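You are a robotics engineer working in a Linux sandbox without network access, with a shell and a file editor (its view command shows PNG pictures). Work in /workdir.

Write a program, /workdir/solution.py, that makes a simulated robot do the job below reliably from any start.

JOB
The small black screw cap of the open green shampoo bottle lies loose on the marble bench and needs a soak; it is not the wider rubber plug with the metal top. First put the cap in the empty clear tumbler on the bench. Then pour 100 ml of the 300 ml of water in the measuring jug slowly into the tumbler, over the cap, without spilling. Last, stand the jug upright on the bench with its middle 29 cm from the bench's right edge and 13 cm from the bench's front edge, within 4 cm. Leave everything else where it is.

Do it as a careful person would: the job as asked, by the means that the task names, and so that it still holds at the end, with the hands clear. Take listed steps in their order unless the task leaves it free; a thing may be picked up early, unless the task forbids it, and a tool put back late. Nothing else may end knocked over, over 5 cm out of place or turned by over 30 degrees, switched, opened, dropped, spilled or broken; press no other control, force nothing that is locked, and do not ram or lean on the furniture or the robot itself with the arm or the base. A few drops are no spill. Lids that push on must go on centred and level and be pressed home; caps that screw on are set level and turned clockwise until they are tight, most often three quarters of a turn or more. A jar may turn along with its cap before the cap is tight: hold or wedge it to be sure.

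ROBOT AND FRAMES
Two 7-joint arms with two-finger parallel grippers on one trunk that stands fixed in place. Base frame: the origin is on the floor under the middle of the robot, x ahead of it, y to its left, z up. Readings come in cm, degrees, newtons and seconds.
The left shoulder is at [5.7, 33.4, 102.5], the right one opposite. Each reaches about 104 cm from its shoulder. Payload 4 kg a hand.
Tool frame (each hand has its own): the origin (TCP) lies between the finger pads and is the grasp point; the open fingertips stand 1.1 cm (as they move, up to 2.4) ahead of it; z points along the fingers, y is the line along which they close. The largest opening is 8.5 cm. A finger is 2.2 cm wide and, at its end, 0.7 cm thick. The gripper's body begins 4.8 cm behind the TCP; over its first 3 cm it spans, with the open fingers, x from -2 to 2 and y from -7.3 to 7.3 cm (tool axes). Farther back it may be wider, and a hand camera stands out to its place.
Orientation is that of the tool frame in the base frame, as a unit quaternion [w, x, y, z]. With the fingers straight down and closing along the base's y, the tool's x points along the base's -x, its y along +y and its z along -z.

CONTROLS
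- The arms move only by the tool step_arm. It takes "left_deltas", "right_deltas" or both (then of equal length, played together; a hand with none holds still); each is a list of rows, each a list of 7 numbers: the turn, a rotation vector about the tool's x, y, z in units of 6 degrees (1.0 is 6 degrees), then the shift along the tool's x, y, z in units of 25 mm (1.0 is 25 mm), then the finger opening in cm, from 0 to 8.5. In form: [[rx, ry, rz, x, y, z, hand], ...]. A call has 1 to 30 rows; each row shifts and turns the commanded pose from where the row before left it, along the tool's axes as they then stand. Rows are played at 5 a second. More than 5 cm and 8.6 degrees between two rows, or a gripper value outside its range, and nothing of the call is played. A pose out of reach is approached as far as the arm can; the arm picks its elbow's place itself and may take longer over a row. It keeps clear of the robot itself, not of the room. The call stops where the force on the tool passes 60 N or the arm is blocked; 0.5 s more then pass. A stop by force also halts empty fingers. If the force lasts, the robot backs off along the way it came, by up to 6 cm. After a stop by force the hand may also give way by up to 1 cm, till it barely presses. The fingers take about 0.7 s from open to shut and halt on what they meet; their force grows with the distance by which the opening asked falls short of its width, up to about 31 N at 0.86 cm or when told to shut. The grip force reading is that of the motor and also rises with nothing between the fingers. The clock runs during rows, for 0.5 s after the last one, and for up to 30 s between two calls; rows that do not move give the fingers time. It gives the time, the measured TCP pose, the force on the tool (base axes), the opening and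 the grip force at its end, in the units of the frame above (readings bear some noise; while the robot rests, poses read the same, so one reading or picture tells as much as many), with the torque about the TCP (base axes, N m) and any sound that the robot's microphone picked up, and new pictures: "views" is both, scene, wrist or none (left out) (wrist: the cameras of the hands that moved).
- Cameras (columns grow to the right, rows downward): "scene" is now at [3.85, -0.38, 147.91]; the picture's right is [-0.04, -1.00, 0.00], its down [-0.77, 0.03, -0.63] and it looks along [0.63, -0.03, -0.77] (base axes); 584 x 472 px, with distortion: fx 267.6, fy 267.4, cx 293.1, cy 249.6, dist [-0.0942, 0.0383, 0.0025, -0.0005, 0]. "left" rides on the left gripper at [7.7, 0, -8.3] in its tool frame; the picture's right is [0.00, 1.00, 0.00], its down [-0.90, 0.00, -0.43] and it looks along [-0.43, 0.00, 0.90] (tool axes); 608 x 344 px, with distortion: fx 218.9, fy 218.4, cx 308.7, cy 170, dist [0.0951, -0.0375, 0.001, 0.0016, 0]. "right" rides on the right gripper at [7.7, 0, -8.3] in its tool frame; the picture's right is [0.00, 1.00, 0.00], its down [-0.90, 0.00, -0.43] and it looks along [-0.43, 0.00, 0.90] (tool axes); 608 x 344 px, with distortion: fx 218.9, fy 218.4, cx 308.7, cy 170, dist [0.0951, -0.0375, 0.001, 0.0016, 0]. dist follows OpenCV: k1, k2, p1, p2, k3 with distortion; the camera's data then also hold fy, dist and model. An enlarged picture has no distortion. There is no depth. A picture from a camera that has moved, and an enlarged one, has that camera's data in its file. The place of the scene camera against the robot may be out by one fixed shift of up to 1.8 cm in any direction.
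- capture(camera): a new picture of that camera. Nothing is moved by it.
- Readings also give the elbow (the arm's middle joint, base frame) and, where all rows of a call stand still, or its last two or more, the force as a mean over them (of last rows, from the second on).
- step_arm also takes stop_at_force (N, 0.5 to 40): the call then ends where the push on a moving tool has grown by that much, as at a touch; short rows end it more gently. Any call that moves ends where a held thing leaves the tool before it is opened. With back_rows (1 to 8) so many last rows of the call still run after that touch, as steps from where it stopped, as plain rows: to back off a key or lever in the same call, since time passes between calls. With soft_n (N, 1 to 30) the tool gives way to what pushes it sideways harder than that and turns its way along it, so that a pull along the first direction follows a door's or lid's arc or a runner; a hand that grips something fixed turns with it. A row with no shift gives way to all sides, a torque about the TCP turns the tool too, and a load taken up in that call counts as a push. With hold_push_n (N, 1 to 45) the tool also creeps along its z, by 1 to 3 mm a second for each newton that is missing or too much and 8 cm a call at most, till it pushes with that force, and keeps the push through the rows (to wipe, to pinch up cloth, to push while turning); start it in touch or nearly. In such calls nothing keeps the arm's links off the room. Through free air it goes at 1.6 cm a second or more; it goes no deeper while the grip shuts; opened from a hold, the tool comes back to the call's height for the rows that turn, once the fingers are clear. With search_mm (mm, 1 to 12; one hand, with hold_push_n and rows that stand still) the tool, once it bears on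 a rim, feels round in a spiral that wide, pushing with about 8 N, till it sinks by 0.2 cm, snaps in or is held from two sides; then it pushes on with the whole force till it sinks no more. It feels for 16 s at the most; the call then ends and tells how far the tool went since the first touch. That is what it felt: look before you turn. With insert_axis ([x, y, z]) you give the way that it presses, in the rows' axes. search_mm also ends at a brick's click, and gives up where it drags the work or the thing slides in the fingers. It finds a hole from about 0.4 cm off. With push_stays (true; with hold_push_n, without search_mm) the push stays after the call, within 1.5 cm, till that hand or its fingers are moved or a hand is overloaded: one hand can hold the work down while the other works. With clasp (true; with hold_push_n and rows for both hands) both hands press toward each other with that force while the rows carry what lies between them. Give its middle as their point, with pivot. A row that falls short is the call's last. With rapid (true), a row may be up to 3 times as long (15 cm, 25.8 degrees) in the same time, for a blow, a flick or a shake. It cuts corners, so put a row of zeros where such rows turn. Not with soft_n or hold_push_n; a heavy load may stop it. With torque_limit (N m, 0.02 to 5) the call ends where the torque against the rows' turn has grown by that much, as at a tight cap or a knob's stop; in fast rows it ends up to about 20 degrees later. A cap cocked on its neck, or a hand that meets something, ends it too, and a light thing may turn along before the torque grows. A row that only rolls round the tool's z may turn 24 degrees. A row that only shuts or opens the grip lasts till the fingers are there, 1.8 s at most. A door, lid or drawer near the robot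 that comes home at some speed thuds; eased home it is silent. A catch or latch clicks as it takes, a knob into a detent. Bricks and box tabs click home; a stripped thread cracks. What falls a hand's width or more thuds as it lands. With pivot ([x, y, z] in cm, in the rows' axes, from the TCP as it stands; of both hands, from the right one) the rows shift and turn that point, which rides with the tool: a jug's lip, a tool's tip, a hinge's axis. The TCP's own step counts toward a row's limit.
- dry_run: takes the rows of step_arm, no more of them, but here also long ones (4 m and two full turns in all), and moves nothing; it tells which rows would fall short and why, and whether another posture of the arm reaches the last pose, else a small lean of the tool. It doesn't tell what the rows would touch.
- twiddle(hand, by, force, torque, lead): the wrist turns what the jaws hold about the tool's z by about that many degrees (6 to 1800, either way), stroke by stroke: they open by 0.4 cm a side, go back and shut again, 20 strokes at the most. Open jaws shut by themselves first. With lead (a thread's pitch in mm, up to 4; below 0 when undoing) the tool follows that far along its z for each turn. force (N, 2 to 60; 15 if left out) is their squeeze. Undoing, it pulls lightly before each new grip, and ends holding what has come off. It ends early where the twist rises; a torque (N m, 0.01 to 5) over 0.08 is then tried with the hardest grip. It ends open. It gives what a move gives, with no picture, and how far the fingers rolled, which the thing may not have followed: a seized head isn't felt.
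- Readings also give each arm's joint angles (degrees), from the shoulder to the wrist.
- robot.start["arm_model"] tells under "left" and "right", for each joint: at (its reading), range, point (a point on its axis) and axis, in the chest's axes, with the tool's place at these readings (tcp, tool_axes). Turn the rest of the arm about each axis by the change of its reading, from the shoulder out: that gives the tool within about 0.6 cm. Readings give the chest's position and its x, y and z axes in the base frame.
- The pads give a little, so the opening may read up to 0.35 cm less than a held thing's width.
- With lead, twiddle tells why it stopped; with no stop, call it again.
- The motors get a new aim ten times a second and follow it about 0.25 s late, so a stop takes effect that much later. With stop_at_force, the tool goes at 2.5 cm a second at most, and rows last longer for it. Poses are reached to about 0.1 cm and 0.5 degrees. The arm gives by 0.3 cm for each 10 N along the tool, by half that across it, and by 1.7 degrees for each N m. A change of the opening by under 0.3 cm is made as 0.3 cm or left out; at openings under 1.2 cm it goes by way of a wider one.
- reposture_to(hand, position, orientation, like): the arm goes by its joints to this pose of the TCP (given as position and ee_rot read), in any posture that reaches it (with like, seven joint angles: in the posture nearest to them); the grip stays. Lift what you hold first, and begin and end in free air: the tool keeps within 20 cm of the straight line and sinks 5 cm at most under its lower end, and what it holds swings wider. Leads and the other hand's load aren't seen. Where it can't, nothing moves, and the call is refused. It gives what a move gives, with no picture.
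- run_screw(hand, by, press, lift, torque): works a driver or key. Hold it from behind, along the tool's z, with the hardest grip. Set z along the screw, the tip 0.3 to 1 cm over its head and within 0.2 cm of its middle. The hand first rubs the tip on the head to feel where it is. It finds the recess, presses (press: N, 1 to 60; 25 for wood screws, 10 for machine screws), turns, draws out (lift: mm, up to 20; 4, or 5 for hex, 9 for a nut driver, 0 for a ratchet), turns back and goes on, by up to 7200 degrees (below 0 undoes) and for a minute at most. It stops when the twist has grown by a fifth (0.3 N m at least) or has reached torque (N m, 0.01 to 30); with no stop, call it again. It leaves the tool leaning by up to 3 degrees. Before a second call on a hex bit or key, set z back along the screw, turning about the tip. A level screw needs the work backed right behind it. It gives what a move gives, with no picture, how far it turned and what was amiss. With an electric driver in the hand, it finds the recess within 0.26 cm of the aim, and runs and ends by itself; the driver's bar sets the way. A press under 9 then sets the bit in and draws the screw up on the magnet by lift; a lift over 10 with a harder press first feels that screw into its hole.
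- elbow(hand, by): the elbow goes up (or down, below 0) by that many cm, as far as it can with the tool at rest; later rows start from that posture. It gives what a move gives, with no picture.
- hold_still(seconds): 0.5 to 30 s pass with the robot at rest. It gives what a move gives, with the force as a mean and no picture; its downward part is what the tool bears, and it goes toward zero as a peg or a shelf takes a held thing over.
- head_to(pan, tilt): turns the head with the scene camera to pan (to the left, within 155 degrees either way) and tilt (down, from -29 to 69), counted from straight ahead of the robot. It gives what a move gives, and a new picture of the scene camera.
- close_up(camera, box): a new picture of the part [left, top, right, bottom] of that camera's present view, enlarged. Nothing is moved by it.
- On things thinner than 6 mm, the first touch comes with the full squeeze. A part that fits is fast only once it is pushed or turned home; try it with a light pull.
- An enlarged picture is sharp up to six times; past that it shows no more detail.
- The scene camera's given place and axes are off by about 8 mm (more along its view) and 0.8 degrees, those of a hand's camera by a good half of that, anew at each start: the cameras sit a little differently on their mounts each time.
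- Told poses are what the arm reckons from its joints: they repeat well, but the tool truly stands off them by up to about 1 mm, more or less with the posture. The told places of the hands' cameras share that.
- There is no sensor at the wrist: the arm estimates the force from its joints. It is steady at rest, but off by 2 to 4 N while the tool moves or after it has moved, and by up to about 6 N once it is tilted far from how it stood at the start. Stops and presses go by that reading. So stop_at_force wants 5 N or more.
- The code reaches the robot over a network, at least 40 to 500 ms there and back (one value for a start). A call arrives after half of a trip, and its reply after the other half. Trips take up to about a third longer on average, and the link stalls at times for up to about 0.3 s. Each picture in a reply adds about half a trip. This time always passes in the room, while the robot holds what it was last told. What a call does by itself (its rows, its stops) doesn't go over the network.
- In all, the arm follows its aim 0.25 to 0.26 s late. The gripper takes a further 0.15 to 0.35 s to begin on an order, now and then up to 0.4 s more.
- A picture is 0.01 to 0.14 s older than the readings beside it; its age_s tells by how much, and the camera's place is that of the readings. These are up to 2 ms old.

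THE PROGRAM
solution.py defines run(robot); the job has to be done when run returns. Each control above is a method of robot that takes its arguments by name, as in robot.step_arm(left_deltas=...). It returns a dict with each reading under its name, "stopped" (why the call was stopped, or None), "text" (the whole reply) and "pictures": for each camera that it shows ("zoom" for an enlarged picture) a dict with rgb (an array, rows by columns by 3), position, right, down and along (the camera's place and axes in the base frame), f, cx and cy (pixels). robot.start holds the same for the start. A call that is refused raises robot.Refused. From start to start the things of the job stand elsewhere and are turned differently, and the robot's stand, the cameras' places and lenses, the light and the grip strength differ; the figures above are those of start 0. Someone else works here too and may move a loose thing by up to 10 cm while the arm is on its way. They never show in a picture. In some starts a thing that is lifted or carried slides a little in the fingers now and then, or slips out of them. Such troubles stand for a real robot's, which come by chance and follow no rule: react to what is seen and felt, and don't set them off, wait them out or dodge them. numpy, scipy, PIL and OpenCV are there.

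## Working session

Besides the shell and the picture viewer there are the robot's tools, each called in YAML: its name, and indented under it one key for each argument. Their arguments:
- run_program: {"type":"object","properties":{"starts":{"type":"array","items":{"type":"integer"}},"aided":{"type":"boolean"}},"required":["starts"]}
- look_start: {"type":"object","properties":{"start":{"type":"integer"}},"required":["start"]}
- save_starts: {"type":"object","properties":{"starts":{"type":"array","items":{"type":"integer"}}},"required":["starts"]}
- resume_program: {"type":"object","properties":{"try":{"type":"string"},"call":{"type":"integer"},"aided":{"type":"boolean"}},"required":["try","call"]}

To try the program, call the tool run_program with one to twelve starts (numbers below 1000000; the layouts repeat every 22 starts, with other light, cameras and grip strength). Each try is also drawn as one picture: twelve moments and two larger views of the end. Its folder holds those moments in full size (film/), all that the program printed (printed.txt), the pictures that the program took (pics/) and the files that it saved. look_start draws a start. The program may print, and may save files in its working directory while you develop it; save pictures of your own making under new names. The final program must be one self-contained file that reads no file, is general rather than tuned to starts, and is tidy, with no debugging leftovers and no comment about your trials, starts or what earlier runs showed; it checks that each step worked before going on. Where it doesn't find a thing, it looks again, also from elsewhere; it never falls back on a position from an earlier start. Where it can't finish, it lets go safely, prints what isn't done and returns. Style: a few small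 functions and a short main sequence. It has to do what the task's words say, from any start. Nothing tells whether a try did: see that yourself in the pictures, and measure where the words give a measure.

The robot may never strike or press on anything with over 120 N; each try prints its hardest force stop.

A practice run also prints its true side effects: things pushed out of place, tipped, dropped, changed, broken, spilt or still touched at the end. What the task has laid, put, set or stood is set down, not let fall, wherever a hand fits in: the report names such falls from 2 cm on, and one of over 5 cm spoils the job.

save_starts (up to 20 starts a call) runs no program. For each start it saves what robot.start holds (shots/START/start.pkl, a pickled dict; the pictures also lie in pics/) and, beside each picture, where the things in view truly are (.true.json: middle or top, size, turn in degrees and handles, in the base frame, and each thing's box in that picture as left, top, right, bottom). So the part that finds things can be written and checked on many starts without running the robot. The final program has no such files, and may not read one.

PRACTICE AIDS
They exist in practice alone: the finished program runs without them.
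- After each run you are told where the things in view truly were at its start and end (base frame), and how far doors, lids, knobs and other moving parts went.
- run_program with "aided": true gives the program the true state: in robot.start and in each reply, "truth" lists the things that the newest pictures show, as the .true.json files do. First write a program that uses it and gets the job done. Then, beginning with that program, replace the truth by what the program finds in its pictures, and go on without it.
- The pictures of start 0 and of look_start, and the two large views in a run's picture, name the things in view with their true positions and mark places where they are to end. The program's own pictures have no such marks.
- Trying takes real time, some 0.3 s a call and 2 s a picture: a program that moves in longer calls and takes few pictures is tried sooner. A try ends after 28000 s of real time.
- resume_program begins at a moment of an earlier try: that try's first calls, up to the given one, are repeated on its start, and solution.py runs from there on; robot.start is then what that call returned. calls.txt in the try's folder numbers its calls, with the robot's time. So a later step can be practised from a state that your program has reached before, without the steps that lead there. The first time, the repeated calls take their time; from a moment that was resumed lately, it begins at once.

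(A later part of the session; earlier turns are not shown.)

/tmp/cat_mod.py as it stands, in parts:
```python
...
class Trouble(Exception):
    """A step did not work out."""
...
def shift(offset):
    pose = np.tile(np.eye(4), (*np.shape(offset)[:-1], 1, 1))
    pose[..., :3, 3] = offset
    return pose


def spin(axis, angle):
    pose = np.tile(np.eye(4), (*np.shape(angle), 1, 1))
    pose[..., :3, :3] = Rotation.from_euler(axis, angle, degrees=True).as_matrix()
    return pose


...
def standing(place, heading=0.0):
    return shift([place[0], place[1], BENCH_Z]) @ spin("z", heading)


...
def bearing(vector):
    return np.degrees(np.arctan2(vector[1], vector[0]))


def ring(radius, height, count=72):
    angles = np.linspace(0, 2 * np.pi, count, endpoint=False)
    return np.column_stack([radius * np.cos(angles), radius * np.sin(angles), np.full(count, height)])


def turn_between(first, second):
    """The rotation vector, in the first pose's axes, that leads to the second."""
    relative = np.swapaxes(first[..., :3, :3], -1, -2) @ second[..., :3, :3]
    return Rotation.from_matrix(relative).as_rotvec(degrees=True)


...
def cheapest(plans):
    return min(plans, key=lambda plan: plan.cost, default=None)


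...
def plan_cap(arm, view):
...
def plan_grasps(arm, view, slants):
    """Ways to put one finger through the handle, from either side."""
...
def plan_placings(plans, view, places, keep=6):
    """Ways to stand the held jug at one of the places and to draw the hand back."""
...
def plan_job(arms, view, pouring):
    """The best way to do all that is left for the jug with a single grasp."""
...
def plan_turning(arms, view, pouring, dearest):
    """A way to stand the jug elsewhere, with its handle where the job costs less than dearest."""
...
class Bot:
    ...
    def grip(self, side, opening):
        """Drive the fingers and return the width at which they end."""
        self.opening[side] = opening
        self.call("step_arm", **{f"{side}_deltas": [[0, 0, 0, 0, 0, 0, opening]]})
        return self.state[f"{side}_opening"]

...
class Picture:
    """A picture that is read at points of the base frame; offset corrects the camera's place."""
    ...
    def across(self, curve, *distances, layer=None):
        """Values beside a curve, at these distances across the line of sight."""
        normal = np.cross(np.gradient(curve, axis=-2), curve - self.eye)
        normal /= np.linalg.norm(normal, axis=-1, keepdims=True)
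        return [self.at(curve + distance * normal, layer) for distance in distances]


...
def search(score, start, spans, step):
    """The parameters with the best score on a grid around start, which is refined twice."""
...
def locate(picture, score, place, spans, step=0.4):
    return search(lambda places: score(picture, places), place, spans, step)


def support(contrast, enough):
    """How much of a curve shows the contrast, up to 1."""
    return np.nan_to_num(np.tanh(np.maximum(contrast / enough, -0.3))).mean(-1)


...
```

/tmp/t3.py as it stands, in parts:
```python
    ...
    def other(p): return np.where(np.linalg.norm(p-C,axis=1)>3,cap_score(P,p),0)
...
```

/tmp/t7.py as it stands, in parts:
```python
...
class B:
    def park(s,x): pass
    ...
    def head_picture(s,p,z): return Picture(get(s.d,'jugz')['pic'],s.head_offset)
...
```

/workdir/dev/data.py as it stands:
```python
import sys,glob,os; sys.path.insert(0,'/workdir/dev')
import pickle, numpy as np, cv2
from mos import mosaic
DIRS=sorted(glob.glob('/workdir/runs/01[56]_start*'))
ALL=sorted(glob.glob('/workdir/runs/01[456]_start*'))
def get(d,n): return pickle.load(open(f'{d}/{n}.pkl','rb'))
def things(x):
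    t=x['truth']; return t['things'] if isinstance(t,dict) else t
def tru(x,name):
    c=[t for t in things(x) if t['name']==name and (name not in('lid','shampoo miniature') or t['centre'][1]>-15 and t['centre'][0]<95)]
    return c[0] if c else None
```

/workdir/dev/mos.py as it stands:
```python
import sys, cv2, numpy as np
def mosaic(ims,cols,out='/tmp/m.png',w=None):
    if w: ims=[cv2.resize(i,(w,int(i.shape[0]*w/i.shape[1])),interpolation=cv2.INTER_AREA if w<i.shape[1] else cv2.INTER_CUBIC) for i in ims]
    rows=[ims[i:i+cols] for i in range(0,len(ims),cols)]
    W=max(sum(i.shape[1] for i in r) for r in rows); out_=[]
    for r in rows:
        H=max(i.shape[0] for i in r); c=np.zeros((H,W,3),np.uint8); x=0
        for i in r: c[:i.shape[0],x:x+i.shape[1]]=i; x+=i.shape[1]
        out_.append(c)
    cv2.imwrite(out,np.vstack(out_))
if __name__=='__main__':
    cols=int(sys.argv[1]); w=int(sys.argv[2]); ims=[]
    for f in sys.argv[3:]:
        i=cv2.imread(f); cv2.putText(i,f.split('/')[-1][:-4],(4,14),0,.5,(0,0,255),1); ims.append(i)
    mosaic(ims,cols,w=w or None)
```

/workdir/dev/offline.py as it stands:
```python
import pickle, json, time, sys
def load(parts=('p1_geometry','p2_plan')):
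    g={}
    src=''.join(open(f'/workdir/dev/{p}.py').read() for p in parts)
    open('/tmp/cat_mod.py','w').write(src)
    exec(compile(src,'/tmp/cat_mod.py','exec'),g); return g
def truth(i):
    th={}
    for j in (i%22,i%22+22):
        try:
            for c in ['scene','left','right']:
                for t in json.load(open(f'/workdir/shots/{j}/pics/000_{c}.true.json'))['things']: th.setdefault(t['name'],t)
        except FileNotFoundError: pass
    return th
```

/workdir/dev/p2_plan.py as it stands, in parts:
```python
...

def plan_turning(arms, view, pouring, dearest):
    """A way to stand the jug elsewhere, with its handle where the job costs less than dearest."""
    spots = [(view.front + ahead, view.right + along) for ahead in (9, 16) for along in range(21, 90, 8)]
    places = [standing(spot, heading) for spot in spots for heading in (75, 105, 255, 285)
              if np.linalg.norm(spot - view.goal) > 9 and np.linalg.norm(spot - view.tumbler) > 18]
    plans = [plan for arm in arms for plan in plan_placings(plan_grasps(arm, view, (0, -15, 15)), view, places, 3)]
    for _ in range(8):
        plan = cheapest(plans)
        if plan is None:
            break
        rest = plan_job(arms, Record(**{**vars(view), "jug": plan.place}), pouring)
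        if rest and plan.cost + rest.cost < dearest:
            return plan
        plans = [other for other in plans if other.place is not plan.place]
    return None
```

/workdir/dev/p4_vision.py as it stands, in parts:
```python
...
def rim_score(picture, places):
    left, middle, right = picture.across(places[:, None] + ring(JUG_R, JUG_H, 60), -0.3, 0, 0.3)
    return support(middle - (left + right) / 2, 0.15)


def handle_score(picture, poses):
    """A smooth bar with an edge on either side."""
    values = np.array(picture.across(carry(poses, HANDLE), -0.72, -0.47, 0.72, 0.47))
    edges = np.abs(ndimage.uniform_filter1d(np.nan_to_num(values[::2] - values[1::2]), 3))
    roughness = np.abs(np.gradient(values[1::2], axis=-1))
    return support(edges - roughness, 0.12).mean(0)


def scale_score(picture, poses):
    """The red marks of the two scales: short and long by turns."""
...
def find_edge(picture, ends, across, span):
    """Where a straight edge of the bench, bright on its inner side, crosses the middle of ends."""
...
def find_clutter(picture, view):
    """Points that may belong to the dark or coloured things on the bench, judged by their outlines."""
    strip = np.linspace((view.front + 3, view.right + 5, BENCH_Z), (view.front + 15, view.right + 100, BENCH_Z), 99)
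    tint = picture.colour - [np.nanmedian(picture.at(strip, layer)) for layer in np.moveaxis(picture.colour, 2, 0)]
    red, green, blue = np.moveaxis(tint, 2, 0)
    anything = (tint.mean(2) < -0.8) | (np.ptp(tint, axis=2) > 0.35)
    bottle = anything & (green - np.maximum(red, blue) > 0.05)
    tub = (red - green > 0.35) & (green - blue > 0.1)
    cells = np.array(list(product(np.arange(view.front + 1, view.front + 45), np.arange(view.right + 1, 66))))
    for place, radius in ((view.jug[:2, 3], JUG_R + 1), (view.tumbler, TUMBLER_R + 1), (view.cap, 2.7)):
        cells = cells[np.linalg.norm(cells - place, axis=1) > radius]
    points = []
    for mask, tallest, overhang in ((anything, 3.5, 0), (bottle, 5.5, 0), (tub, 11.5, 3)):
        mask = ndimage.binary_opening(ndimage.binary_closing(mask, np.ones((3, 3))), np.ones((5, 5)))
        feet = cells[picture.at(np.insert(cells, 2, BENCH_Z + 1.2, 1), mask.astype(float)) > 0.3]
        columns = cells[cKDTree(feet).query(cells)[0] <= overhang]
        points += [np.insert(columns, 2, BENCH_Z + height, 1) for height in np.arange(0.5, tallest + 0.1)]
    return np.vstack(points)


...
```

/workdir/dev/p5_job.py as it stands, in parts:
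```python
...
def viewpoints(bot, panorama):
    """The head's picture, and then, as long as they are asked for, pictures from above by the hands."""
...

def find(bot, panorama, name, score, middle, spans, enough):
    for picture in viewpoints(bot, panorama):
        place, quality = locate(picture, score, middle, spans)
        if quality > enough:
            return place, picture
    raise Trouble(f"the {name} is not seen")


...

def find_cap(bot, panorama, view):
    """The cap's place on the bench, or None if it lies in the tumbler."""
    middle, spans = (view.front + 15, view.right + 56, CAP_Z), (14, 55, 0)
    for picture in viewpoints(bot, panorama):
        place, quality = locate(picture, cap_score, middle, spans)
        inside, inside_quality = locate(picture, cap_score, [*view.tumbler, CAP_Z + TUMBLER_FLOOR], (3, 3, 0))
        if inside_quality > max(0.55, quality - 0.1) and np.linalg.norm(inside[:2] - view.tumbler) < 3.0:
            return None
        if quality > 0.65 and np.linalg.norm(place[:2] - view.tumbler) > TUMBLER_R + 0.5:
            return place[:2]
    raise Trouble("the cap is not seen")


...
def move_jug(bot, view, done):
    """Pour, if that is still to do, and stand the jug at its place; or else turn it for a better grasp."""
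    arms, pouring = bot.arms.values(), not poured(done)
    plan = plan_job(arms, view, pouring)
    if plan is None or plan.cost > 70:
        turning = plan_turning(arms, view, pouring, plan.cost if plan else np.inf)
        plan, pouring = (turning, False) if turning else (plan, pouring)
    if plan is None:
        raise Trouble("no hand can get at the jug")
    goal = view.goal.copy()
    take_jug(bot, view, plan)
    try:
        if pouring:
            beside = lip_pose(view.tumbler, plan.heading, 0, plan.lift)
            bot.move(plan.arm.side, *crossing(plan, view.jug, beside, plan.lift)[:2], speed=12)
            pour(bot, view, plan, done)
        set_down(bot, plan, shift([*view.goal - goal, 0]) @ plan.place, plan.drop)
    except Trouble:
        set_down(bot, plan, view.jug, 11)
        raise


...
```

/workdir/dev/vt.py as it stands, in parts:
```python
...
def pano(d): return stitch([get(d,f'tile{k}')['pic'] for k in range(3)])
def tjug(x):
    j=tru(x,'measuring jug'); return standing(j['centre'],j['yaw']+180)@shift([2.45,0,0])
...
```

```bash
cd /workdir; cat > /tmp/t8.py <<'E'
import sys; sys.path.insert(0,'/workdir/dev')
from vt import *
def r2(picture, places):
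    left, middle, right = picture.across(places[:, None] + ring(JUG_R, JUG_H, 60), -0.3, 0, 0.3)
    return support(middle - np.maximum(left , right), 0.1)
def r3(picture, places):
    left, middle, right = picture.across(places[:, None] + ring(JUG_R, JUG_H, 60), -0.35, 0, 0.35)
    return np.nan_to_num(np.tanh((middle - (left + right)/2)/0.15)).mean(-1)
for d in DIRS:
    x=get(d,'scene'); P=Picture(pano(d)); tt=np.array(tru(x,'tumbler')['centre'][:2]); J=tjug(x)[:2,3]; o=d[-3:]
    for sc,tr in ((tumbler_score,tt),(r2,J),(r3,J)):
        p,q=locate(P,sc,(80,0,80),(22,62,0),.33); p3,q3=locate(P,sc,p,(3,2,3),.2); o+=f' {np.linalg.norm(p[:2]-tr):4.1f} {q:.2f} z{p3[2]-80:5.2f} {q3:.2f}'
        p,q=search(lambda p:np.where(np.linalg.norm(p[:,:2]-tr,axis=1)>7,sc(P,p),0),(80,0,80),(22,62,0),.4); p3,q3=locate(P,sc,p,(3,2,3),.2); o+=f' 2nd {q:.2f} {q3:.2f} |'
    print(o,flush=True)
E
timeout 550 python3 /tmp/t8.py
```

```text
114  1.4 0.69 z-0.24 0.70 2nd 0.13 0.13 |  2.0 0.70 z-0.18 0.71 2nd 0.18 0.20 |  2.1 0.67 z-0.24 0.68 2nd 0.32 0.33 |
115  2.0 0.94 z-0.07 0.94 2nd 0.12 0.13 |  2.3 0.93 z-0.07 0.93 2nd 0.11 0.12 |  2.3 0.92 z-0.09 0.93 2nd 0.33 0.38 |
116  1.1 0.94 z 0.20 0.95 2nd 0.08 0.08 |  1.1 0.88 z 0.00 0.88 2nd 0.18 0.18 |  1.1 0.82 z 0.16 0.82 2nd 0.38 0.38 |
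117  0.7 0.86 z 0.62 0.88 2nd 0.14 0.14 |  0.3 0.78 z 0.11 0.79 2nd 0.14 0.14 |  0.2 0.78 z-0.09 0.78 2nd 0.41 0.43 |
118  1.9 0.93 z-0.40 0.95 2nd 0.13 0.15 |  2.2 0.92 z-0.71 0.96 2nd 0.13 0.16 |  2.2 0.90 z-0.78 0.94 2nd 0.37 0.43 |
119  2.2 0.67 z-1.09 0.77 2nd 0.11 0.13 |  2.5 0.81 z-1.09 0.92 2nd 0.14 0.16 |  2.5 0.92 z-1.02 0.94 2nd 0.34 0.42 |
120  4.3 0.38 z-1.89 0.62 2nd 0.18 0.19 |  3.7 0.47 z-1.33 0.72 2nd 0.23 0.33 |  3.7 0.58 z-1.53 0.71 2nd 0.36 0.39 |
121  0.9 0.75 z 0.07 0.76 2nd 0.13 0.14 |  1.1 0.87 z 0.04 0.87 2nd 0.14 0.16 |  1.1 0.91 z-0.76 0.93 2nd 0.37 0.39 |
122  1.4 0.96 z 0.11 0.96 2nd 0.15 0.15 |  1.4 0.92 z 0.11 0.93 2nd 0.11 0.12 |  1.4 0.90 z 0.16 0.90 2nd 0.39 0.40 |
123  1.9 0.87 z-0.07 0.87 2nd 0.12 0.13 |  2.5 0.73 z-0.69 0.83 2nd 0.15 0.17 |  2.5 0.85 z-0.80 0.91 2nd 0.32 0.33 |
124  0.4 0.64 z 0.13 0.64 2nd 0.09 0.14 |  1.1 0.87 z 0.02 0.87 2nd 0.13 0.23 |  1.0 0.86 z-0.13 0.87 2nd 0.42 0.44 |
125  1.2 0.82 z 0.80 0.86 2nd 0.09 0.11 |  2.1 0.85 z 0.02 0.85 2nd 0.16 0.24 |  2.0 0.86 z 0.18 0.86 2nd 0.40 0.40 |
126  2.8 0.76 z-1.64 0.95 2nd 0.21 0.21 |  3.7 0.44 z-1.84 0.92 2nd 0.21 0.21 |  4.0 0.73 z-2.31 0.96 2nd 0.33 0.36 |
127  1.1 0.59 z 0.04 0.59 2nd 0.18 0.19 |  1.1 0.61 z 1.09 0.78 2nd 0.18 0.19 |  1.2 0.79 z 1.00 0.87 2nd 0.43 0.44 |
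128  0.6 0.86 z-0.04 0.86 2nd 0.11 0.12 |  0.2 0.86 z-0.64 0.87 2nd 0.17 0.18 |  0.2 0.86 z-0.78 0.87 2nd 0.45 0.50 |
129  0.3 0.75 z 1.07 0.81 2nd 0.13 0.14 |  1.1 0.80 z 0.38 0.81 2nd 0.19 0.21 |  1.1 0.84 z 0.07 0.84 2nd 0.36 0.41 |
130  2.1 0.93 z-0.27 0.94 2nd 0.14 0.15 |  2.2 0.71 z-0.31 0.74 2nd 0.14 0.15 |  2.1 0.65 z-0.87 0.69 2nd 0.35 0.37 |
131  0.5 0.94 z 0.07 0.94 2nd 0.11 0.11 |  1.1 0.88 z 0.02 0.88 2nd 0.14 0.15 |  1.1 0.87 z-0.04 0.87 2nd 0.42 0.43 |
132  3.4 0.65 z-1.93 0.94 2nd 0.26 0.26 |  4.4 0.39 z-2.00 0.96 2nd 0.17 0.18 |  4.5 0.45 z-2.20 0.96 2nd 0.35 0.40 |
133  2.0 0.62 z-0.24 0.63 2nd 0.18 0.20 |  1.8 0.77 z-0.42 0.81 2nd 0.16 0.17 |  1.8 0.88 z-0.44 0.90 2nd 0.32 0.35 |
```

```bash
cd /workdir/dev; python3 - <<'E'
s=open('p4_vision.py').read()
s=s.replace("return support(middle - (left + right) / 2, 0.15)","return support(middle - np.maximum(left, right), 0.1)")
open('p4_vision.py','w').write(s)
s=open('p5_job.py').read()
old=s[s.index("def find(bot"):s.index("def find_cap(")]
s=s.replace(old,'''def find_vessel(bot, panorama, name, score):
    """The place of a vessel's foot, its height too being judged by the size of its rim."""
    for picture in viewpoints(bot, panorama):
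        place, _ = locate(picture, score, (80, 0, BENCH_Z), (22, 62, 0), 0.3)
        place, quality = locate(picture, score, place, (3, 2, 3), 0.2)
        if quality > 0.4:
            return place, picture
    raise Trouble(f"the {name} is not seen")


def on_bench(picture, score, place):
    return locate(picture, score, [*place[:2], BENCH_Z], (3, 2, 0), 0.2)[0][:2]


def jug_pose(picture, place):
    place, _ = locate(picture, rim_score, place, (3, 2, 3), 0.2)
    poses = shift(place) @ spin("z", np.arange(360))
    heading = np.argmax(handle_score(picture, poses) + scale_score(picture, poses))
    return standing(on_bench(picture, rim_score, place), heading)


def survey(bot):
    """Where the vessels and the bench's edges are, seen with both arms out of the way."""
    for side in SIDES:
        bot.park(side)
    panorama = bot.panorama()
    tumbler, tumbler_picture = find_vessel(bot, panorama, "tumbler", tumbler_score)
    jug, jug_picture = find_vessel(bot, panorama, "jug", rim_score)
    if not bot.head_offset.any() and tumbler_picture is jug_picture:
        bot.head_offset[2] = BENCH_Z - (tumbler[2] + jug[2]) / 2
        panorama.eye += bot.head_offset
    if jug_picture is panorama:
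        jug_picture = bot.head_picture(jug + 7 * UP, 26)
    front = find_edge(panorama, [(66, y, BENCH_Z - 2) for y in (-45, -5)], np.array([1, 0, 0]), 14)
    right = find_edge(panorama, [(front + x, -55, BENCH_Z) for x in (1, 42)], np.array([0, 1, 0]), 14) - 0.5
    return Record(tumbler=on_bench(tumbler_picture, tumbler_score, tumbler), jug=jug_pose(jug_picture, jug),
                  front=front, right=right, goal=np.array([front + FROM_FRONT, right + FROM_RIGHT]),
                  eye=panorama.eye), panorama


''')
open('p5_job.py','w').write(s)
E
cd ..; timeout 550 python3 -u /tmp/t7.py
```

```text
left 5 [ 56.08  37.25 114.01] [ 0.1   0.01 -0.99] [0.99 0.09 0.1 ]
left -25 [ 51.49  11.64 114.01] [ 0.09 -0.04 -0.99] [ 0.9  -0.42  0.1 ]
right 5 [ 56.08 -37.23 114.01] [ 0.1  -0.01 -0.99] [ 0.99 -0.09  0.1 ]
right -25 [ 51.49 -11.62 114.01] [ 0.09  0.04 -0.99] [0.9  0.42 0.1 ]
114 0.22 cap [0.4  1.21] tum [0.14 0.27] jug [0.27 0.7 ] -3 goal-jug [0.87 0.21] 7.1Traceback (most recent call last):
  File "/tmp/t7.py", line 20, in <module>
    bt=tru(x,'shampoo miniature')['centre'][:2]
       ~~~~~~~~~~~~~~~~~~~~~~~~~~^^^^^^^^^^
TypeError: 'NoneType' object is not subscriptable
```

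View /tmp/m.png

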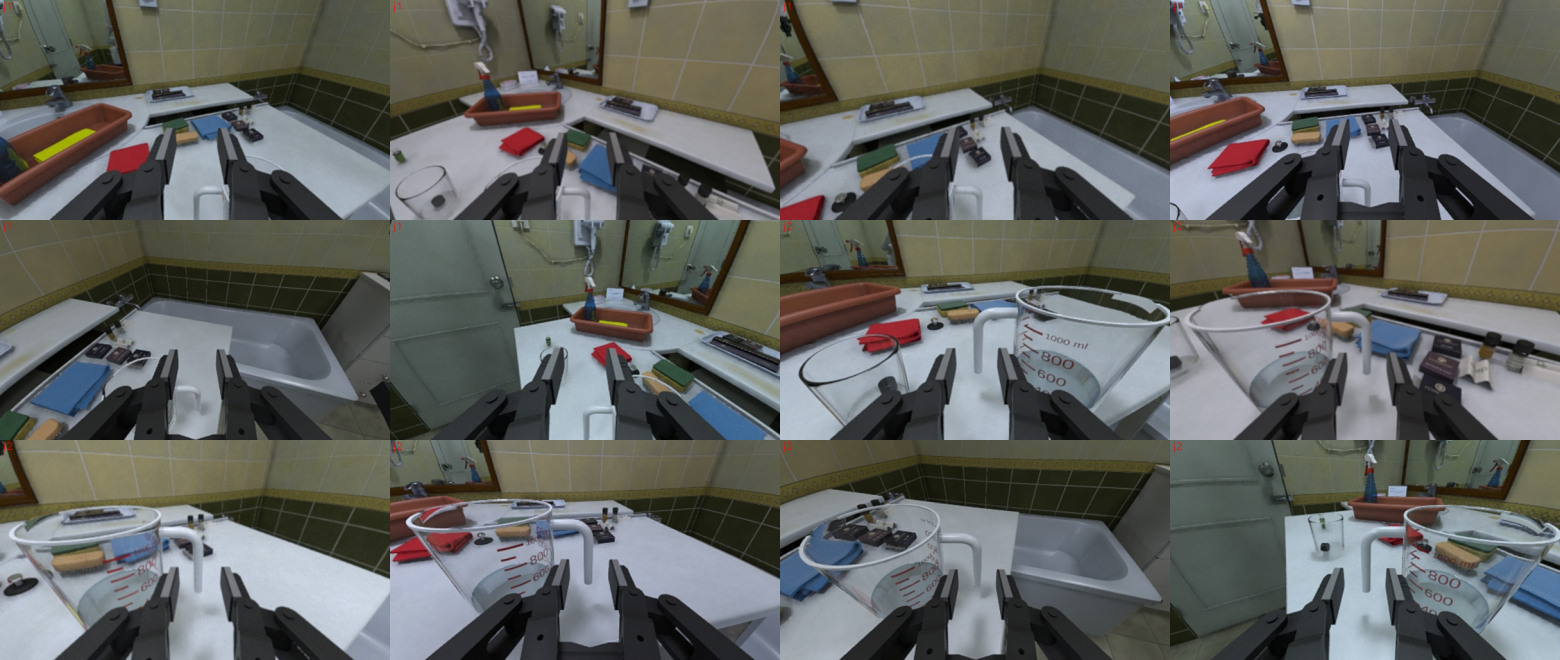

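```bash
cd /workdir; sed -i "s/bt=tru(x,'shampoo miniature')\['centre'\]\[:2\]/bt=np.array(([t['centre'][:2] for t in things(x) if 'shampoo' in t['name'] and t['centre'][1]>0]+[[0,0]])[0])/" /tmp/t7.py; python3 -c "
import sys; sys.path.insert(0,'dev')
from data import *
for t in things(get(DIRS[0],'scene')): print(t['name'],t.get('centre'),t.get('size'))"; timeout 550 python3 -u /tmp/t7.py
```

```text
lid [72.0, 24.0, 80.8] [2.1, 2.1, 1.6]
tumbler [72.2, 10.8, 84.6] [8.0, 7.8, 9.2]
measuring jug [66.6, -9.1, 87.3] [16.6, 11.5, 14.5]
front strip None [111.0, 25.0]
bathroom door [27.5, 82.1, 100.4] None
door knob [57.4, 81.5, 98.5] None
left 5 [ 56.08  37.25 114.01] [ 0.1   0.01 -0.99] [0.99 0.09 0.1 ]
left -25 [ 51.49  11.64 114.01] [ 0.09 -0.04 -0.99] [ 0.9  -0.42  0.1 ]
right 5 [ 56.08 -37.23 114.01] [ 0.1  -0.01 -0.99] [ 0.99 -0.09  0.1 ]
right -25 [ 51.49 -11.62 114.01] [ 0.09  0.04 -0.99] [0.9  0.42 0.1 ]
114 0.22 cap [0.4  1.21] tum [0.14 0.27] jug [0.27 0.7 ] -3 goal-jug [0.87 0.21] 5.9
115 0.03 cap [-1.98 -0.1 ] tum [0.07 0.3 ] jug [-0.3   0.57] 1 goal-jug [ 0.45 -0.19] 5.7
116 -0.1 cap [-0.67 -1.63] tum [0.18 0.6 ] jug [-0.03  0.64] -2 goal-jug [ 0.49 -0.93] 5.4
117 -0.08 cap [0.71 0.06] tum [-0.1   0.11] jug [-0.66  0.22] 8 goal-jug [ 0.11 -0.2 ] 5.6
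118 0.41 cap [-1.42 -1.06] tum [0.11 0.44] jug [-0.27  0.76] -1 goal-jug [ 0.6  -0.16] 5.3
119 1.07 cap [-0.11 -1.48] tum [-0.09  0.18] jug [-0.69  0.53] 0 goal-jug [ 0.4  -0.02] 5.6
120 1.5 cap [-2.04 -1.61] tum [0.07 0.08] jug [0.09 0.16] 2 goal-jug [-0.2  -0.23] 5.5
121 -0.03 cap [-0.87 -0.74] tum [0.12 0.12] jug [-0.21  0.63] 3 goal-jug [ 0.63 -0.12] 5.2
122 -0.13 cap [-1.67 -1.17] tum [0.37 0.36] jug [0.27 0.53] 0 goal-jug [ 0.47 -0.82] 5.0
123 0.34 cap [-1.    1.46] tum [0.14 0.06] jug [-0.18  0.42] 0 goal-jug [0.56 0.67] 5.0
124 0.0 cap [-0.29 -0.08] tum [-0.14  0.08] jug [-0.69  0.53] -4 goal-jug [0.44 0.2 ] 4.9
125 -0.13 cap [-1.16  0.94] tum [0.33 0.  ] jug [-0.81  0.17] -2 goal-jug [0.52 0.52] 5.6
126 1.86 cap [-0.6   0.34] tum [-0.08  0.09] jug [-0.57  0.19] -1 goal-jug [0.42 0.01] 5.2
127 -0.51 cap [-0.38 -1.3 ] tum [0.06 0.16] jug [0.08 0.25] 1 goal-jug [ 0.21 -0.27] 5.2
128 0.22 cap [ 0.62 -0.43] tum [0.04 0.07] jug [-0.41  0.23] -2 goal-jug [0.3  0.73] 5.0
129 -0.67 cap [-1.18 -0.08] tum [ 0.27 -0.04] jug [-0.71  0.2 ] -2 goal-jug [0.24 0.94] 5.4
130 0.22 cap [-2.09  0.81] tum [0.41 0.16] jug [0.49 0.31] -1 goal-jug [0.42 0.33] 7.2
131 -0.04 cap [-0.6  -0.01] tum [ 0.03 -0.01] jug [-0.57 -0.04] 1 goal-jug [-0.3   0.55] 6.9
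132 2.09 cap [-1.67 -0.59] tum [0.4  0.13] jug [0.25 0.17] -1 goal-jug [ 0.22 -0.64] 6.1
133 0.48 cap [-1.51  0.01] tum [0.06 0.03] jug [0.22 0.1 ] 2 goal-jug [0.02 0.19] 6.1
```

View /tmp/m.png

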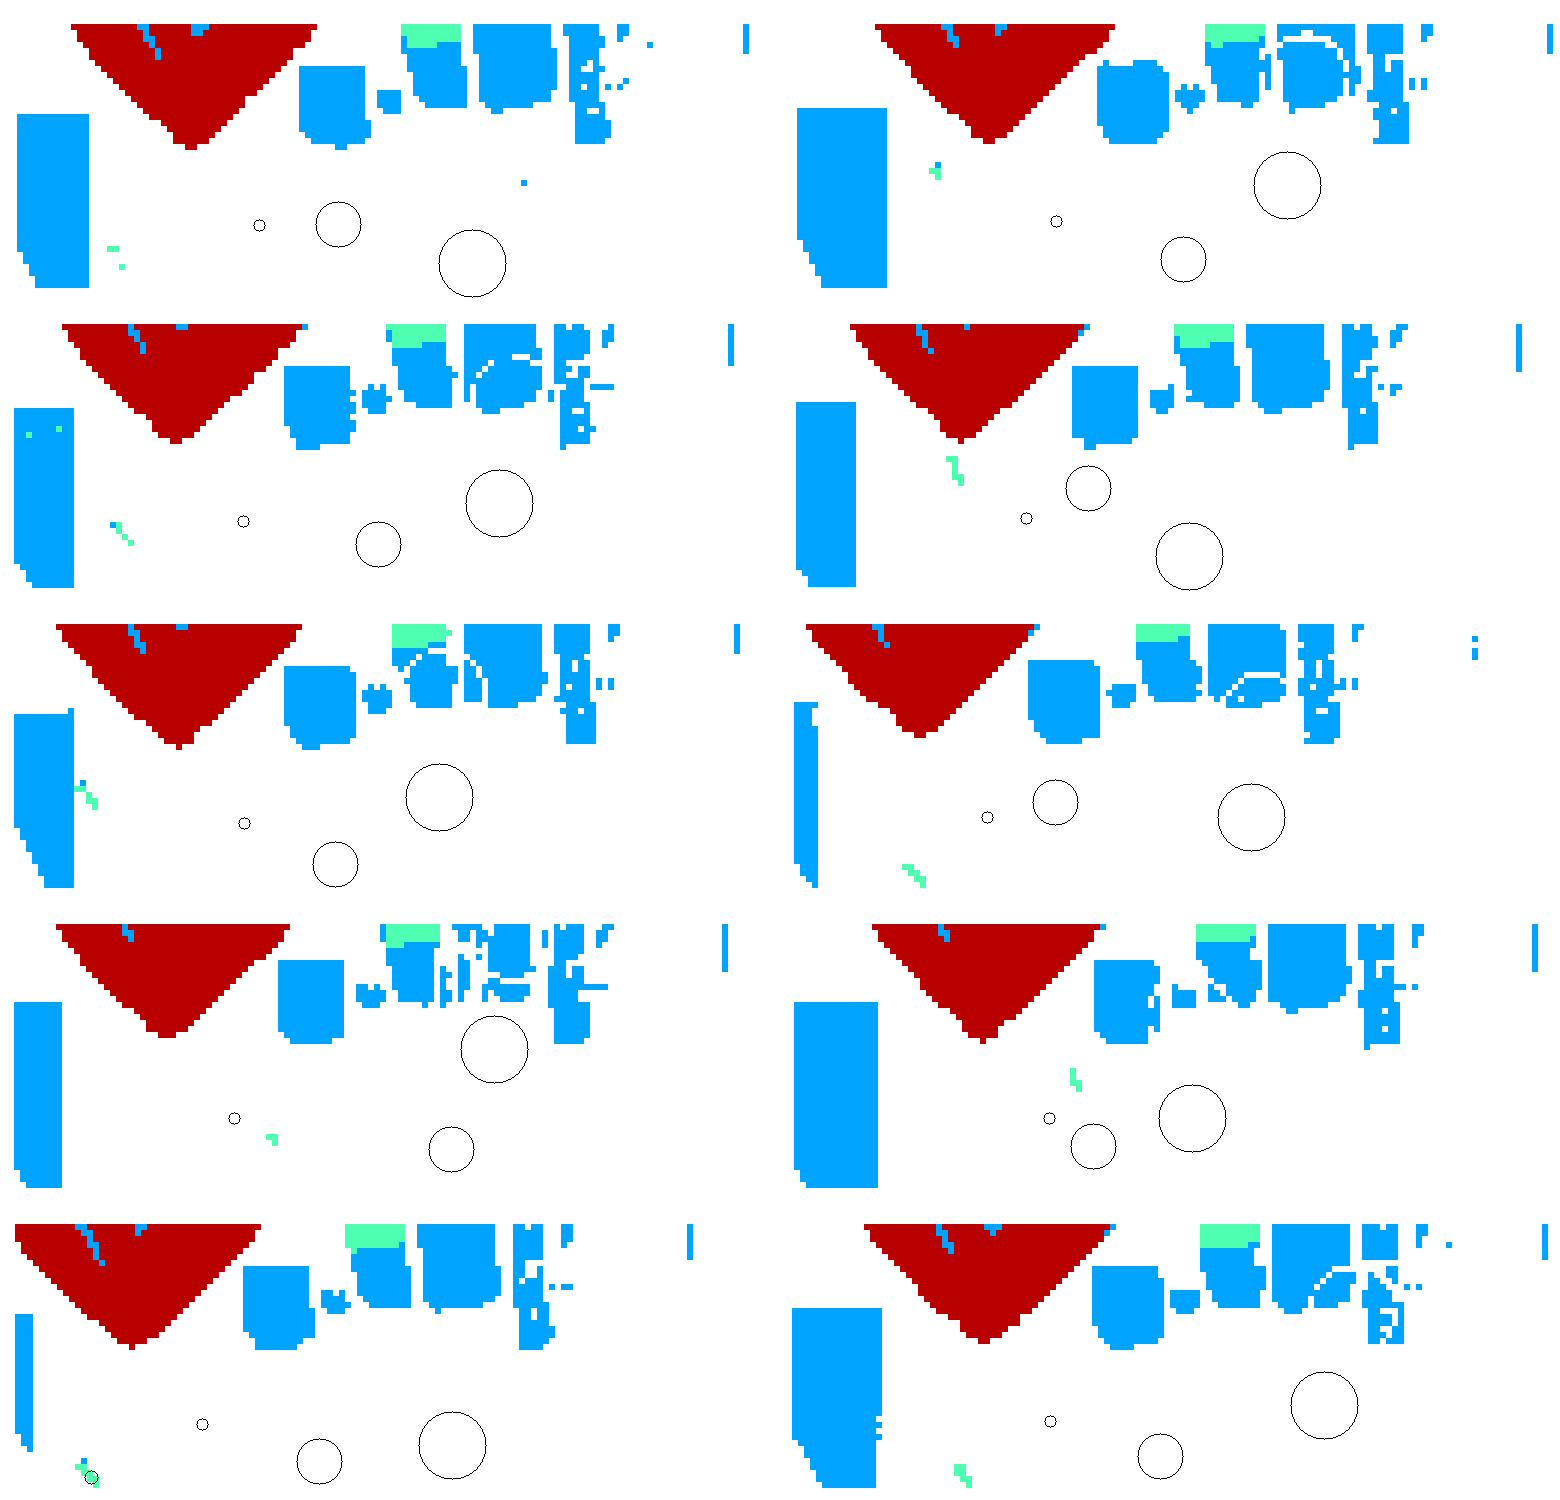

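```bash
cd /workdir; sed -i 's/(bottle, 5.5, 0)/(bottle, 5.5, 1)/' dev/p4_vision.py; cat > /tmp/t9.py <<'E'
import sys; sys.path.insert(0,'/workdir/dev')
from vt import *
globals().update(load(('p1_geometry','p2_plan','p3_robot','p4_vision','p5_job')))
V=pickle.load(open('/tmp/V.pkl','rb'))
for n in sorted(V)[int(sys.argv[1])::2]:
    v=V[n]; st=pickle.load(open(f'/workdir/shots/{n%22}/start.pkl','rb')); arms=[Arm(st,s) for s in SIDES]; t=time.time()
    c=cheapest([p for a in arms for p in plan_cap(a,v)]); t1=time.time()
    o=f'{n} L{n%22} cap {c and (c.arm.side,round(c.cost),np.round(c.style),c.dip)} {t1-t:.0f}s'
    p=plan_job(arms,v,True); t2=time.time()
    def desc(p): return p and f'{p.arm.side} cost {p.cost:.0f} dip {np.degrees(np.arcsin(-p.grip[2,2])):.0f} head {getattr(p,"heading",None)} lift {getattr(p,"lift",None)} drop {p.drop} place {p.place[:2,3].round()} {bearing(p.place[:2,0]):.0f}'
    o+=f' | jug {v.jug[:2,3].round()} {bearing(v.jug[:2,0]):.0f} {desc(p)} {t2-t1:.0f}s'
    if p is None or p.cost>70:
        q=plan_turning(arms,v,True,p.cost if p else np.inf); o+=f'\n      turning {desc(q)} {time.time()-t2:.0f}s'
        if q: o+=f'\n      then {desc(plan_job(arms,Record(**{**vars(v),"jug":q.place}),True))}'
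    print(o,flush=True)
E
export OMP_NUM_THREADS=1 OPENBLAS_NUM_THREADS=1; (timeout 550 python3 /tmp/t9.py 0 > /tmp/o0 2>&1 &  timeout 550 python3 /tmp/t9.py 1 > /tmp/o1 2>&1; wait); cat /tmp/o0 /tmp/o1
```

```text
114 L4 cap ('left', 7, array([-32.,  86.,   0.]), 78) 1s | jug [66. -9.] -114 left cost 30 dip 3 head 255 lift 12 drop 12 place [ 74. -29.] -140 1s
116 L6 cap ('left', 5, array([-10.,  86.,   0.]), 86) 1s | jug [ 77. -15.] 58 right cost 16 dip 3 head 135 lift 3 drop 3 place [ 72. -31.] 120 2s
118 L8 cap ('left', 8, array([-5., 78.,  0.]), 78) 1s | jug [ 78. -14.] 15 None 0s
      turning None 3s
120 L10 cap ('left', 10, array([-5., 78.,  0.]), 70) 1s | jug [69.  0.] 92 right cost 27 dip 3 head 120 lift 12 drop 7.5 place [ 75. -26.] 120 2s
122 L12 cap ('left', 4, array([-5., 86.,  0.]), 86) 1s | jug [75. -4.] 33 right cost 62 dip 36 head 150 lift 3 drop 3 place [ 71. -26.] 140 1s
124 L14 cap ('left', 10, array([-24.,  78.,   0.]), 70) 0s | jug [ 76. -10.] -109 left cost 28 dip 3 head 270 lift 12 drop 12 place [ 77. -20.] -120 1s
126 L16 cap ('left', 13, array([-53.,  70.,   0.]), 70) 1s | jug [ 87. -14.] -95 right cost 59 dip 36 head 285 lift 12 drop 12 place [ 77. -26.] -100 1s
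128 L18 cap ('left', 19, array([-58.,  70.,  30.]), 86) 1s | jug [77. -0.] 44 right cost 107 dip 25 head 135 lift 7.5 drop 3 place [ 78. -29.] 140 1s
      turning left cost 12 dip 3 head None lift None drop 3 place [82. -5.] 75 4s
      then right cost 17 dip 3 head 120 lift 3 drop 3 place [ 78. -28.] 100
130 L20 cap ('left', 4, array([ 1., 86.,  0.]), 86) 1s | jug [67. -7.] 71 right cost 29 dip 14 head 150 lift 3 drop 3 place [ 71. -18.] 140 3s
132 L0 cap ('left', 5, array([-9., 86.,  0.]), 86) 1s | jug [ 73. -22.] -23 None 0s
      turning right cost 49 dip 14 head None lift None drop 7.5 place [ 75. -15.] -75 4s
      then left cost 82 dip 36 head 210 lift 3 drop 12 place [ 71. -32.] -140
115 L5 cap ('left', 4, array([ 0., 86.,  0.]), 86) 1s | jug [76. -5.] 125 right cost 14 dip 3 head 135 lift 3 drop 3 place [ 70. -19.] 140 2s
117 L7 cap ('left', 14, array([-32.,  70.,   0.]), 70) 0s | jug [ 79. -13.] 85 right cost 15 dip 3 head 120 lift 3 drop 3 place [ 83. -29.] 100 2s
119 L9 cap ('left', 16, array([ 25.,  78., -60.]), 78) 1s | jug [84. -6.] -28 None 0s
      turning right cost 12 dip 3 head None lift None drop 3 place [81. -5.] -75 2s
      then left cost 36 dip 3 head 270 lift 12 drop 12 place [ 77. -22.] -120
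121 L11 cap ('left', 12, array([-29.,  70.,   0.]), 70) 0s | jug [90. -9.] -75 left cost 32 dip 3 head 270 lift 12 drop 12 place [ 82. -26.] -120 1s
123 L13 cap ('left', 6, array([-53.,  86.,   0.]), 86) 1s | jug [ 74. -10.] -135 left cost 35 dip 14 head 240 lift 12 drop 12 place [ 71. -23.] -160 1s
125 L15 cap ('left', 8, array([51., 78.,  0.]), 86) 1s | jug [84. -5.] 17 left cost 36 dip 25 head 105 lift 3 drop 3 place [ 77. -17.] 60 1s
127 L17 cap ('left', 9, array([-9., 86.,  0.]), 70) 1s | jug [69. -9.] 124 right cost 24 dip 3 head 120 lift 12 drop 7.5 place [ 72. -30.] 120 1s
129 L19 cap ('left', 8, array([51., 78.,  0.]), 86) 1s | jug [70.  2.] 49 left cost 30 dip 14 head 90 lift 3 drop 3 place [ 72. -18.] 40 2s
131 L21 cap ('left', 9, array([-50.,  70.,   0.]), 86) 1s | jug [79.  9.] 118 right cost 16 dip 3 head 120 lift 3 drop 3 place [ 76. -18.] 120 3s
133 L1 cap ('left', 7, array([-33.,  86.,   0.]), 78) 1s | jug [67. -2.] 150 right cost 30 dip 3 head 120 lift 7.5 drop 7.5 place [ 71. -29.] 120 2s
```

```bash
cd /workdir; cat > /tmp/t10.py <<'E'
import sys; sys.path.insert(0,'/workdir/dev')
from vt import *
globals().update(load(('p1_geometry','p2_plan','p3_robot','p4_vision','p5_job')))
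V=pickle.load(open('/tmp/V.pkl','rb'))
def g(p): return f'{p.arm.side} {p.cost:.0f} dip {np.degrees(np.arcsin(-p.grip[2,2])):.0f} h {bearing(p.grip[:2,2]):.0f}'
def desc(p): return p and f'{g(p)} head {getattr(p,"heading",None)} lift {getattr(p,"lift",None)} drop {p.drop} place {p.place[:2,3].round()} {bearing(p.place[:2,0]):.0f}'
for n in (118,132):
    v=view=V[n]; st=pickle.load(open(f'/workdir/shots/{n%22}/start.pkl','rb')); arms=[Arm(st,s) for s in SIDES]
    print(n,v.front,v.tumbler,v.jug[:2,3],bearing(v.jug[:2,0]),v.goal)
    spots = [(view.front + ahead, view.right + along) for ahead in (9, 16) for along in range(21, 90, 8)]
    places = [standing(spot, heading) for spot in spots for heading in (75, 105, 255, 285)
              if np.linalg.norm(spot - view.goal) > 9 and np.linalg.norm(spot - view.tumbler) > 18]
    print(len(places))
    for a in arms:
        G=plan_grasps(a,v,(0,-15,15)); print([g(p) for p in sorted(G,key=lambda p:p.cost)[:12]])
        for p in sorted(plan_placings(G,v,places,12),key=lambda p:p.cost)[:4]: print('   ',desc(p))
    for pl in places[::1]:
        r=plan_job(arms,Record(**{**vars(v),'jug':pl}),True)
        print(pl[:2,3],round(bearing(pl[:2,0])),desc(r))
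E
timeout 550 python3 /tmp/t10.py
```

```text
118 63.91111111111111 [71.79  5.89] [ 78.27 -14.02] 15.000000000000002 [ 76.91 -25.46]
12
['left 11 dip 14 h -90', 'left 11 dip 14 h -90', 'left 11 dip 14 h -90', 'left 12 dip 14 h -90', 'left 13 dip 3 h -75', 'left 13 dip 3 h -75', 'left 13 dip 3 h -75', 'left 13 dip 3 h -75', 'left 13 dip 14 h -90', 'left 13 dip 3 h -75', 'left 15 dip 25 h -90', 'left 15 dip 14 h -90']
    left 23 dip 14 h -90 head None lift None drop 12 place [80. 31.] 75
    left 23 dip 14 h -90 head None lift None drop 12 place [80. 31.] 75
    left 24 dip 14 h -90 head None lift None drop 12 place [80. 31.] 75
    left 25 dip 3 h -75 head None lift None drop 12 place [80. 31.] 75
['right 16 dip 14 h 75', 'right 20 dip 25 h 75', 'right 23 dip 36 h 75', 'right 24 dip 36 h 75', 'right 29 dip 25 h -75', 'right 29 dip 36 h -75', 'right 29 dip 36 h -75', 'right 32 dip 36 h -75', 'right 51 dip 14 h -75', 'right 69 dip 25 h -75', 'right 71 dip 25 h -75']
    right 41 dip 25 h -75 head None lift None drop 12 place [73. 31.] 105
    right 42 dip 36 h -75 head None lift None drop 12 place [73. 31.] 105
    right 42 dip 36 h -75 head None lift None drop 12 place [80. 31.] 105
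    right 43 dip 36 h -75 head None lift None drop 12 place [80. 31.] 105
[72.91 30.54] 75 None
[72.91 30.54] 105 right 45 dip 14 h -90 head 120 lift 12 drop 3 place [ 77. -24.] 100
[72.91 30.54] -105 left 29 dip 14 h 90 head 240 lift 3 drop 12 place [ 76. -26.] -120
[72.91 30.54] -75 left 37 dip 3 h 90 head 255 lift 3 drop 12 place [ 76. -26.] -120
[79.91 22.54] 75 None
[79.91 22.54] 105 left 61 dip 36 h -90 head 75 lift 12 drop 3 place [ 78. -25.] 40
[79.91 22.54] -105 left 21 dip 3 h 90 head 255 lift 3 drop 12 place [ 76. -26.] -120
[79.91 22.54] -75 left 23 dip 3 h 90 head 255 lift 3 drop 12 place [ 76. -26.] -120
[79.91 30.54] 75 None
[79.91 30.54] 105 right 33 dip 14 h -90 head 120 lift 12 drop 3 place [ 77. -24.] 100
[79.91 30.54] -105 left 37 dip 14 h 90 head 240 lift 7.5 drop 12 place [ 76. -26.] -120
[79.91 30.54] -75 left 22 dip 3 h 90 head 255 lift 3 drop 12 place [ 76. -26.] -120
132 58.8 [64.93  5.14] [ 73.36 -22.13] -23.00000000000001 [ 71.8  -31.06]
16
['left 23 dip 25 h -75', 'left 23 dip 25 h -75', 'left 23 dip 36 h -75', 'left 24 dip 36 h -75']
    left 42 dip 25 h -75 head None lift None drop 7.5 place [75. 25.] 75
    left 45 dip 25 h -75 head None lift None drop 12 place [75. 25.] 75
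    left 49 dip 25 h -75 head None lift None drop 12 place [68. 25.] 75
['right 20 dip 36 h 90', 'right 33 dip 14 h 105', 'right 34 dip 36 h 75', 'right 35 dip 36 h 75', 'right 37 dip 25 h 105', 'right 39 dip 36 h 75', 'right 42 dip 36 h 105']
    right 39 dip 36 h 90 head None lift None drop 3 place [ 68. -15.] -75
    right 48 dip 36 h 75 head None lift None drop 3 place [ 75. -15.] -75
    right 48 dip 36 h 75 head None lift None drop 3 place [ 68. -15.] -75
    right 49 dip 14 h 105 head None lift None drop 7.5 place [ 75. -15.] -75
[ 67.8  -15.06] 75 right 28 dip 3 h -90 head 135 lift 3 drop 3 place [ 71. -30.] 120
[ 67.8  -15.06] 105 right 28 dip 3 h -90 head 135 lift 3 drop 3 place [ 71. -30.] 120
[ 67.8  -15.06] -105 left 62 dip 14 h 90 head 240 lift 12 drop 12 place [ 71. -32.] -120
[ 67.8  -15.06] -75 None
[67.8  24.94] 75 None
[67.8  24.94] 105 right 57 dip 25 h -90 head 150 lift 12 drop 3 place [ 71. -30.] 140
[67.8  24.94] -105 left 54 dip 25 h 90 head 240 lift 3 drop 12 place [ 71. -32.] -140
[67.8  24.94] -75 left 64 dip 36 h 90 head 225 lift 3 drop 12 place [ 71. -32.] -140
[ 74.8  -15.06] 75 right 15 dip 3 h -90 head 135 lift 3 drop 3 place [ 71. -30.] 120
[ 74.8  -15.06] 105 right 14 dip 3 h -90 head 135 lift 3 drop 3 place [ 71. -30.] 120
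[ 74.8  -15.06] -105 left 79 dip 25 h 90 head 210 lift 12 drop 7.5 place [ 71. -32.] -120
[ 74.8  -15.06] -75 left 82 dip 36 h 90 head 210 lift 3 drop 12 place [ 71. -32.] -140
[74.8  24.94] 75 None
[74.8  24.94] 105 right 64 dip 25 h -90 head 150 lift 12 drop 3 place [ 71. -30.] 140
[74.8  24.94] -105 left 51 dip 25 h 90 head 240 lift 3 drop 12 place [ 71. -32.] -140
[74.8  24.94] -75 left 39 dip 14 h 90 head 240 lift 3 drop 12 place [ 71. -32.] -140
```

```bash
cd /workdir; python3 - <<'E'
s=open('dev/p2_plan.py').read()
old=s[s.index("def plan_turning("):]
s=s.replace(old,'''def plan_turning(arms, view, pouring):
    """A way to stand the jug elsewhere with its handle to one side; its cost includes the job from there."""
    spots = [(view.front + ahead, view.right + along) for ahead in (10, 15, 20) for along in range(18, 90, 6)]
    places = [standing(spot, heading) for spot in spots for heading in (70, 100, 260, 290)
              if np.linalg.norm(spot - view.goal) > 8 and np.linalg.norm(spot - view.tumbler) > 15]
    plans = [plan for arm in arms for plan in plan_placings(plan_grasps(arm, view, (0, -15, 15)), view, places, 3)]
    tried = []
    while plans and len(tried) < 10:
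        plan = cheapest(plans)
        rest = plan_job(arms, Record(**{**vars(view), "jug": plan.place}), pouring)
        plan.cost += rest.cost if rest else 200
        tried.append(plan)
        plans = [other for other in plans
                 if gap(other.place, plan.place) > 9 or abs(turn_between(other.place, plan.place)[2]) > 1]
    return cheapest(tried)


''')
open('dev/p2_plan.py','w').write(s)
s=open('dev/p5_job.py').read()
s=s.replace('''    if plan is None or plan.cost > 70:
        turning = plan_turning(arms, view, pouring, plan.cost if plan else np.inf)
        plan, pouring = (turning, False) if turning else (plan, pouring)
''','''    if plan is None or plan.cost > 55:
        turning = plan_turning(arms, view, pouring)
        if turning and (plan is None or turning.cost + 10 < plan.cost):
            plan, pouring = turning, False
''')
open('dev/p5_job.py','w').write(s)
s=open('/tmp/t9.py').read()
s=s.replace("p.cost>70","p.cost>55").replace("plan_turning(arms,v,True,p.cost if p else np.inf)","plan_turning(arms,v,True)").replace("sorted(V)[","[118,122,126,128,132,119][")
open('/tmp/t9.py','w').write(s)
E
export OMP_NUM_THREADS=1 OPENBLAS_NUM_THREADS=1; (timeout 550 python3 /tmp/t9.py 0 > /tmp/o0 2>&1 &  timeout 550 python3 /tmp/t9.py 1 > /tmp/o1 2>&1; wait); cat /tmp/o0 /tmp/o1
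```

```text
118 L8 cap ('left', 8, array([-5., 78.,  0.]), 78) 1s | jug [ 78. -14.] 15 None 0s
      turning left cost 73 dip 14 head None lift None drop 7.5 place [84. 30.] 100 10s
      then right cost 36 dip 14 head 120 lift 12 drop 3 place [ 77. -24.] 100
126 L16 cap ('left', 13, array([-53.,  70.,   0.]), 70) 1s | jug [ 87. -14.] -95 right cost 59 dip 36 head 285 lift 12 drop 12 place [ 77. -26.] -100 1s
      turning left cost 93 dip 25 head None lift None drop 3 place [79. 13.] -70 14s
      then right cost 59 dip 36 head 270 lift 3 drop 12 place [ 77. -26.] -100
132 L0 cap ('left', 5, array([-9., 86.,  0.]), 86) 1s | jug [ 73. -22.] -23 None 0s
      turning right cost 86 dip 36 head None lift None drop 3 place [ 79. -24.] -100 9s
      then left cost 35 dip 3 head 225 lift 12 drop 12 place [ 71. -32.] -120
122 L12 cap ('left', 4, array([-5., 86.,  0.]), 86) 1s | jug [75. -4.] 33 right cost 62 dip 36 head 150 lift 3 drop 3 place [ 71. -26.] 140 1s
      turning left cost 33 dip 3 head None lift None drop 3 place [79. -1.] 70 21s
      then right cost 17 dip 3 head 135 lift 3 drop 3 place [ 71. -25.] 120
128 L18 cap ('left', 19, array([-58.,  70.,  30.]), 86) 1s | jug [77. -0.] 44 right cost 107 dip 25 head 135 lift 7.5 drop 3 place [ 78. -29.] 140 2s
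      turning left cost 28 dip 3 head None lift None drop 3 place [ 86. -10.] 70 21s
      then right cost 16 dip 3 head 120 lift 3 drop 3 place [ 78. -28.] 100
119 L9 cap ('left', 16, array([ 25.,  78., -60.]), 78) 1s | jug [84. -6.] -28 None 0s
      turning right cost 42 dip 3 head None lift None drop 3 place [ 85. -14.] -100 12s
      then left cost 30 dip 3 head 270 lift 12 drop 12 place [ 77. -22.] -120
```

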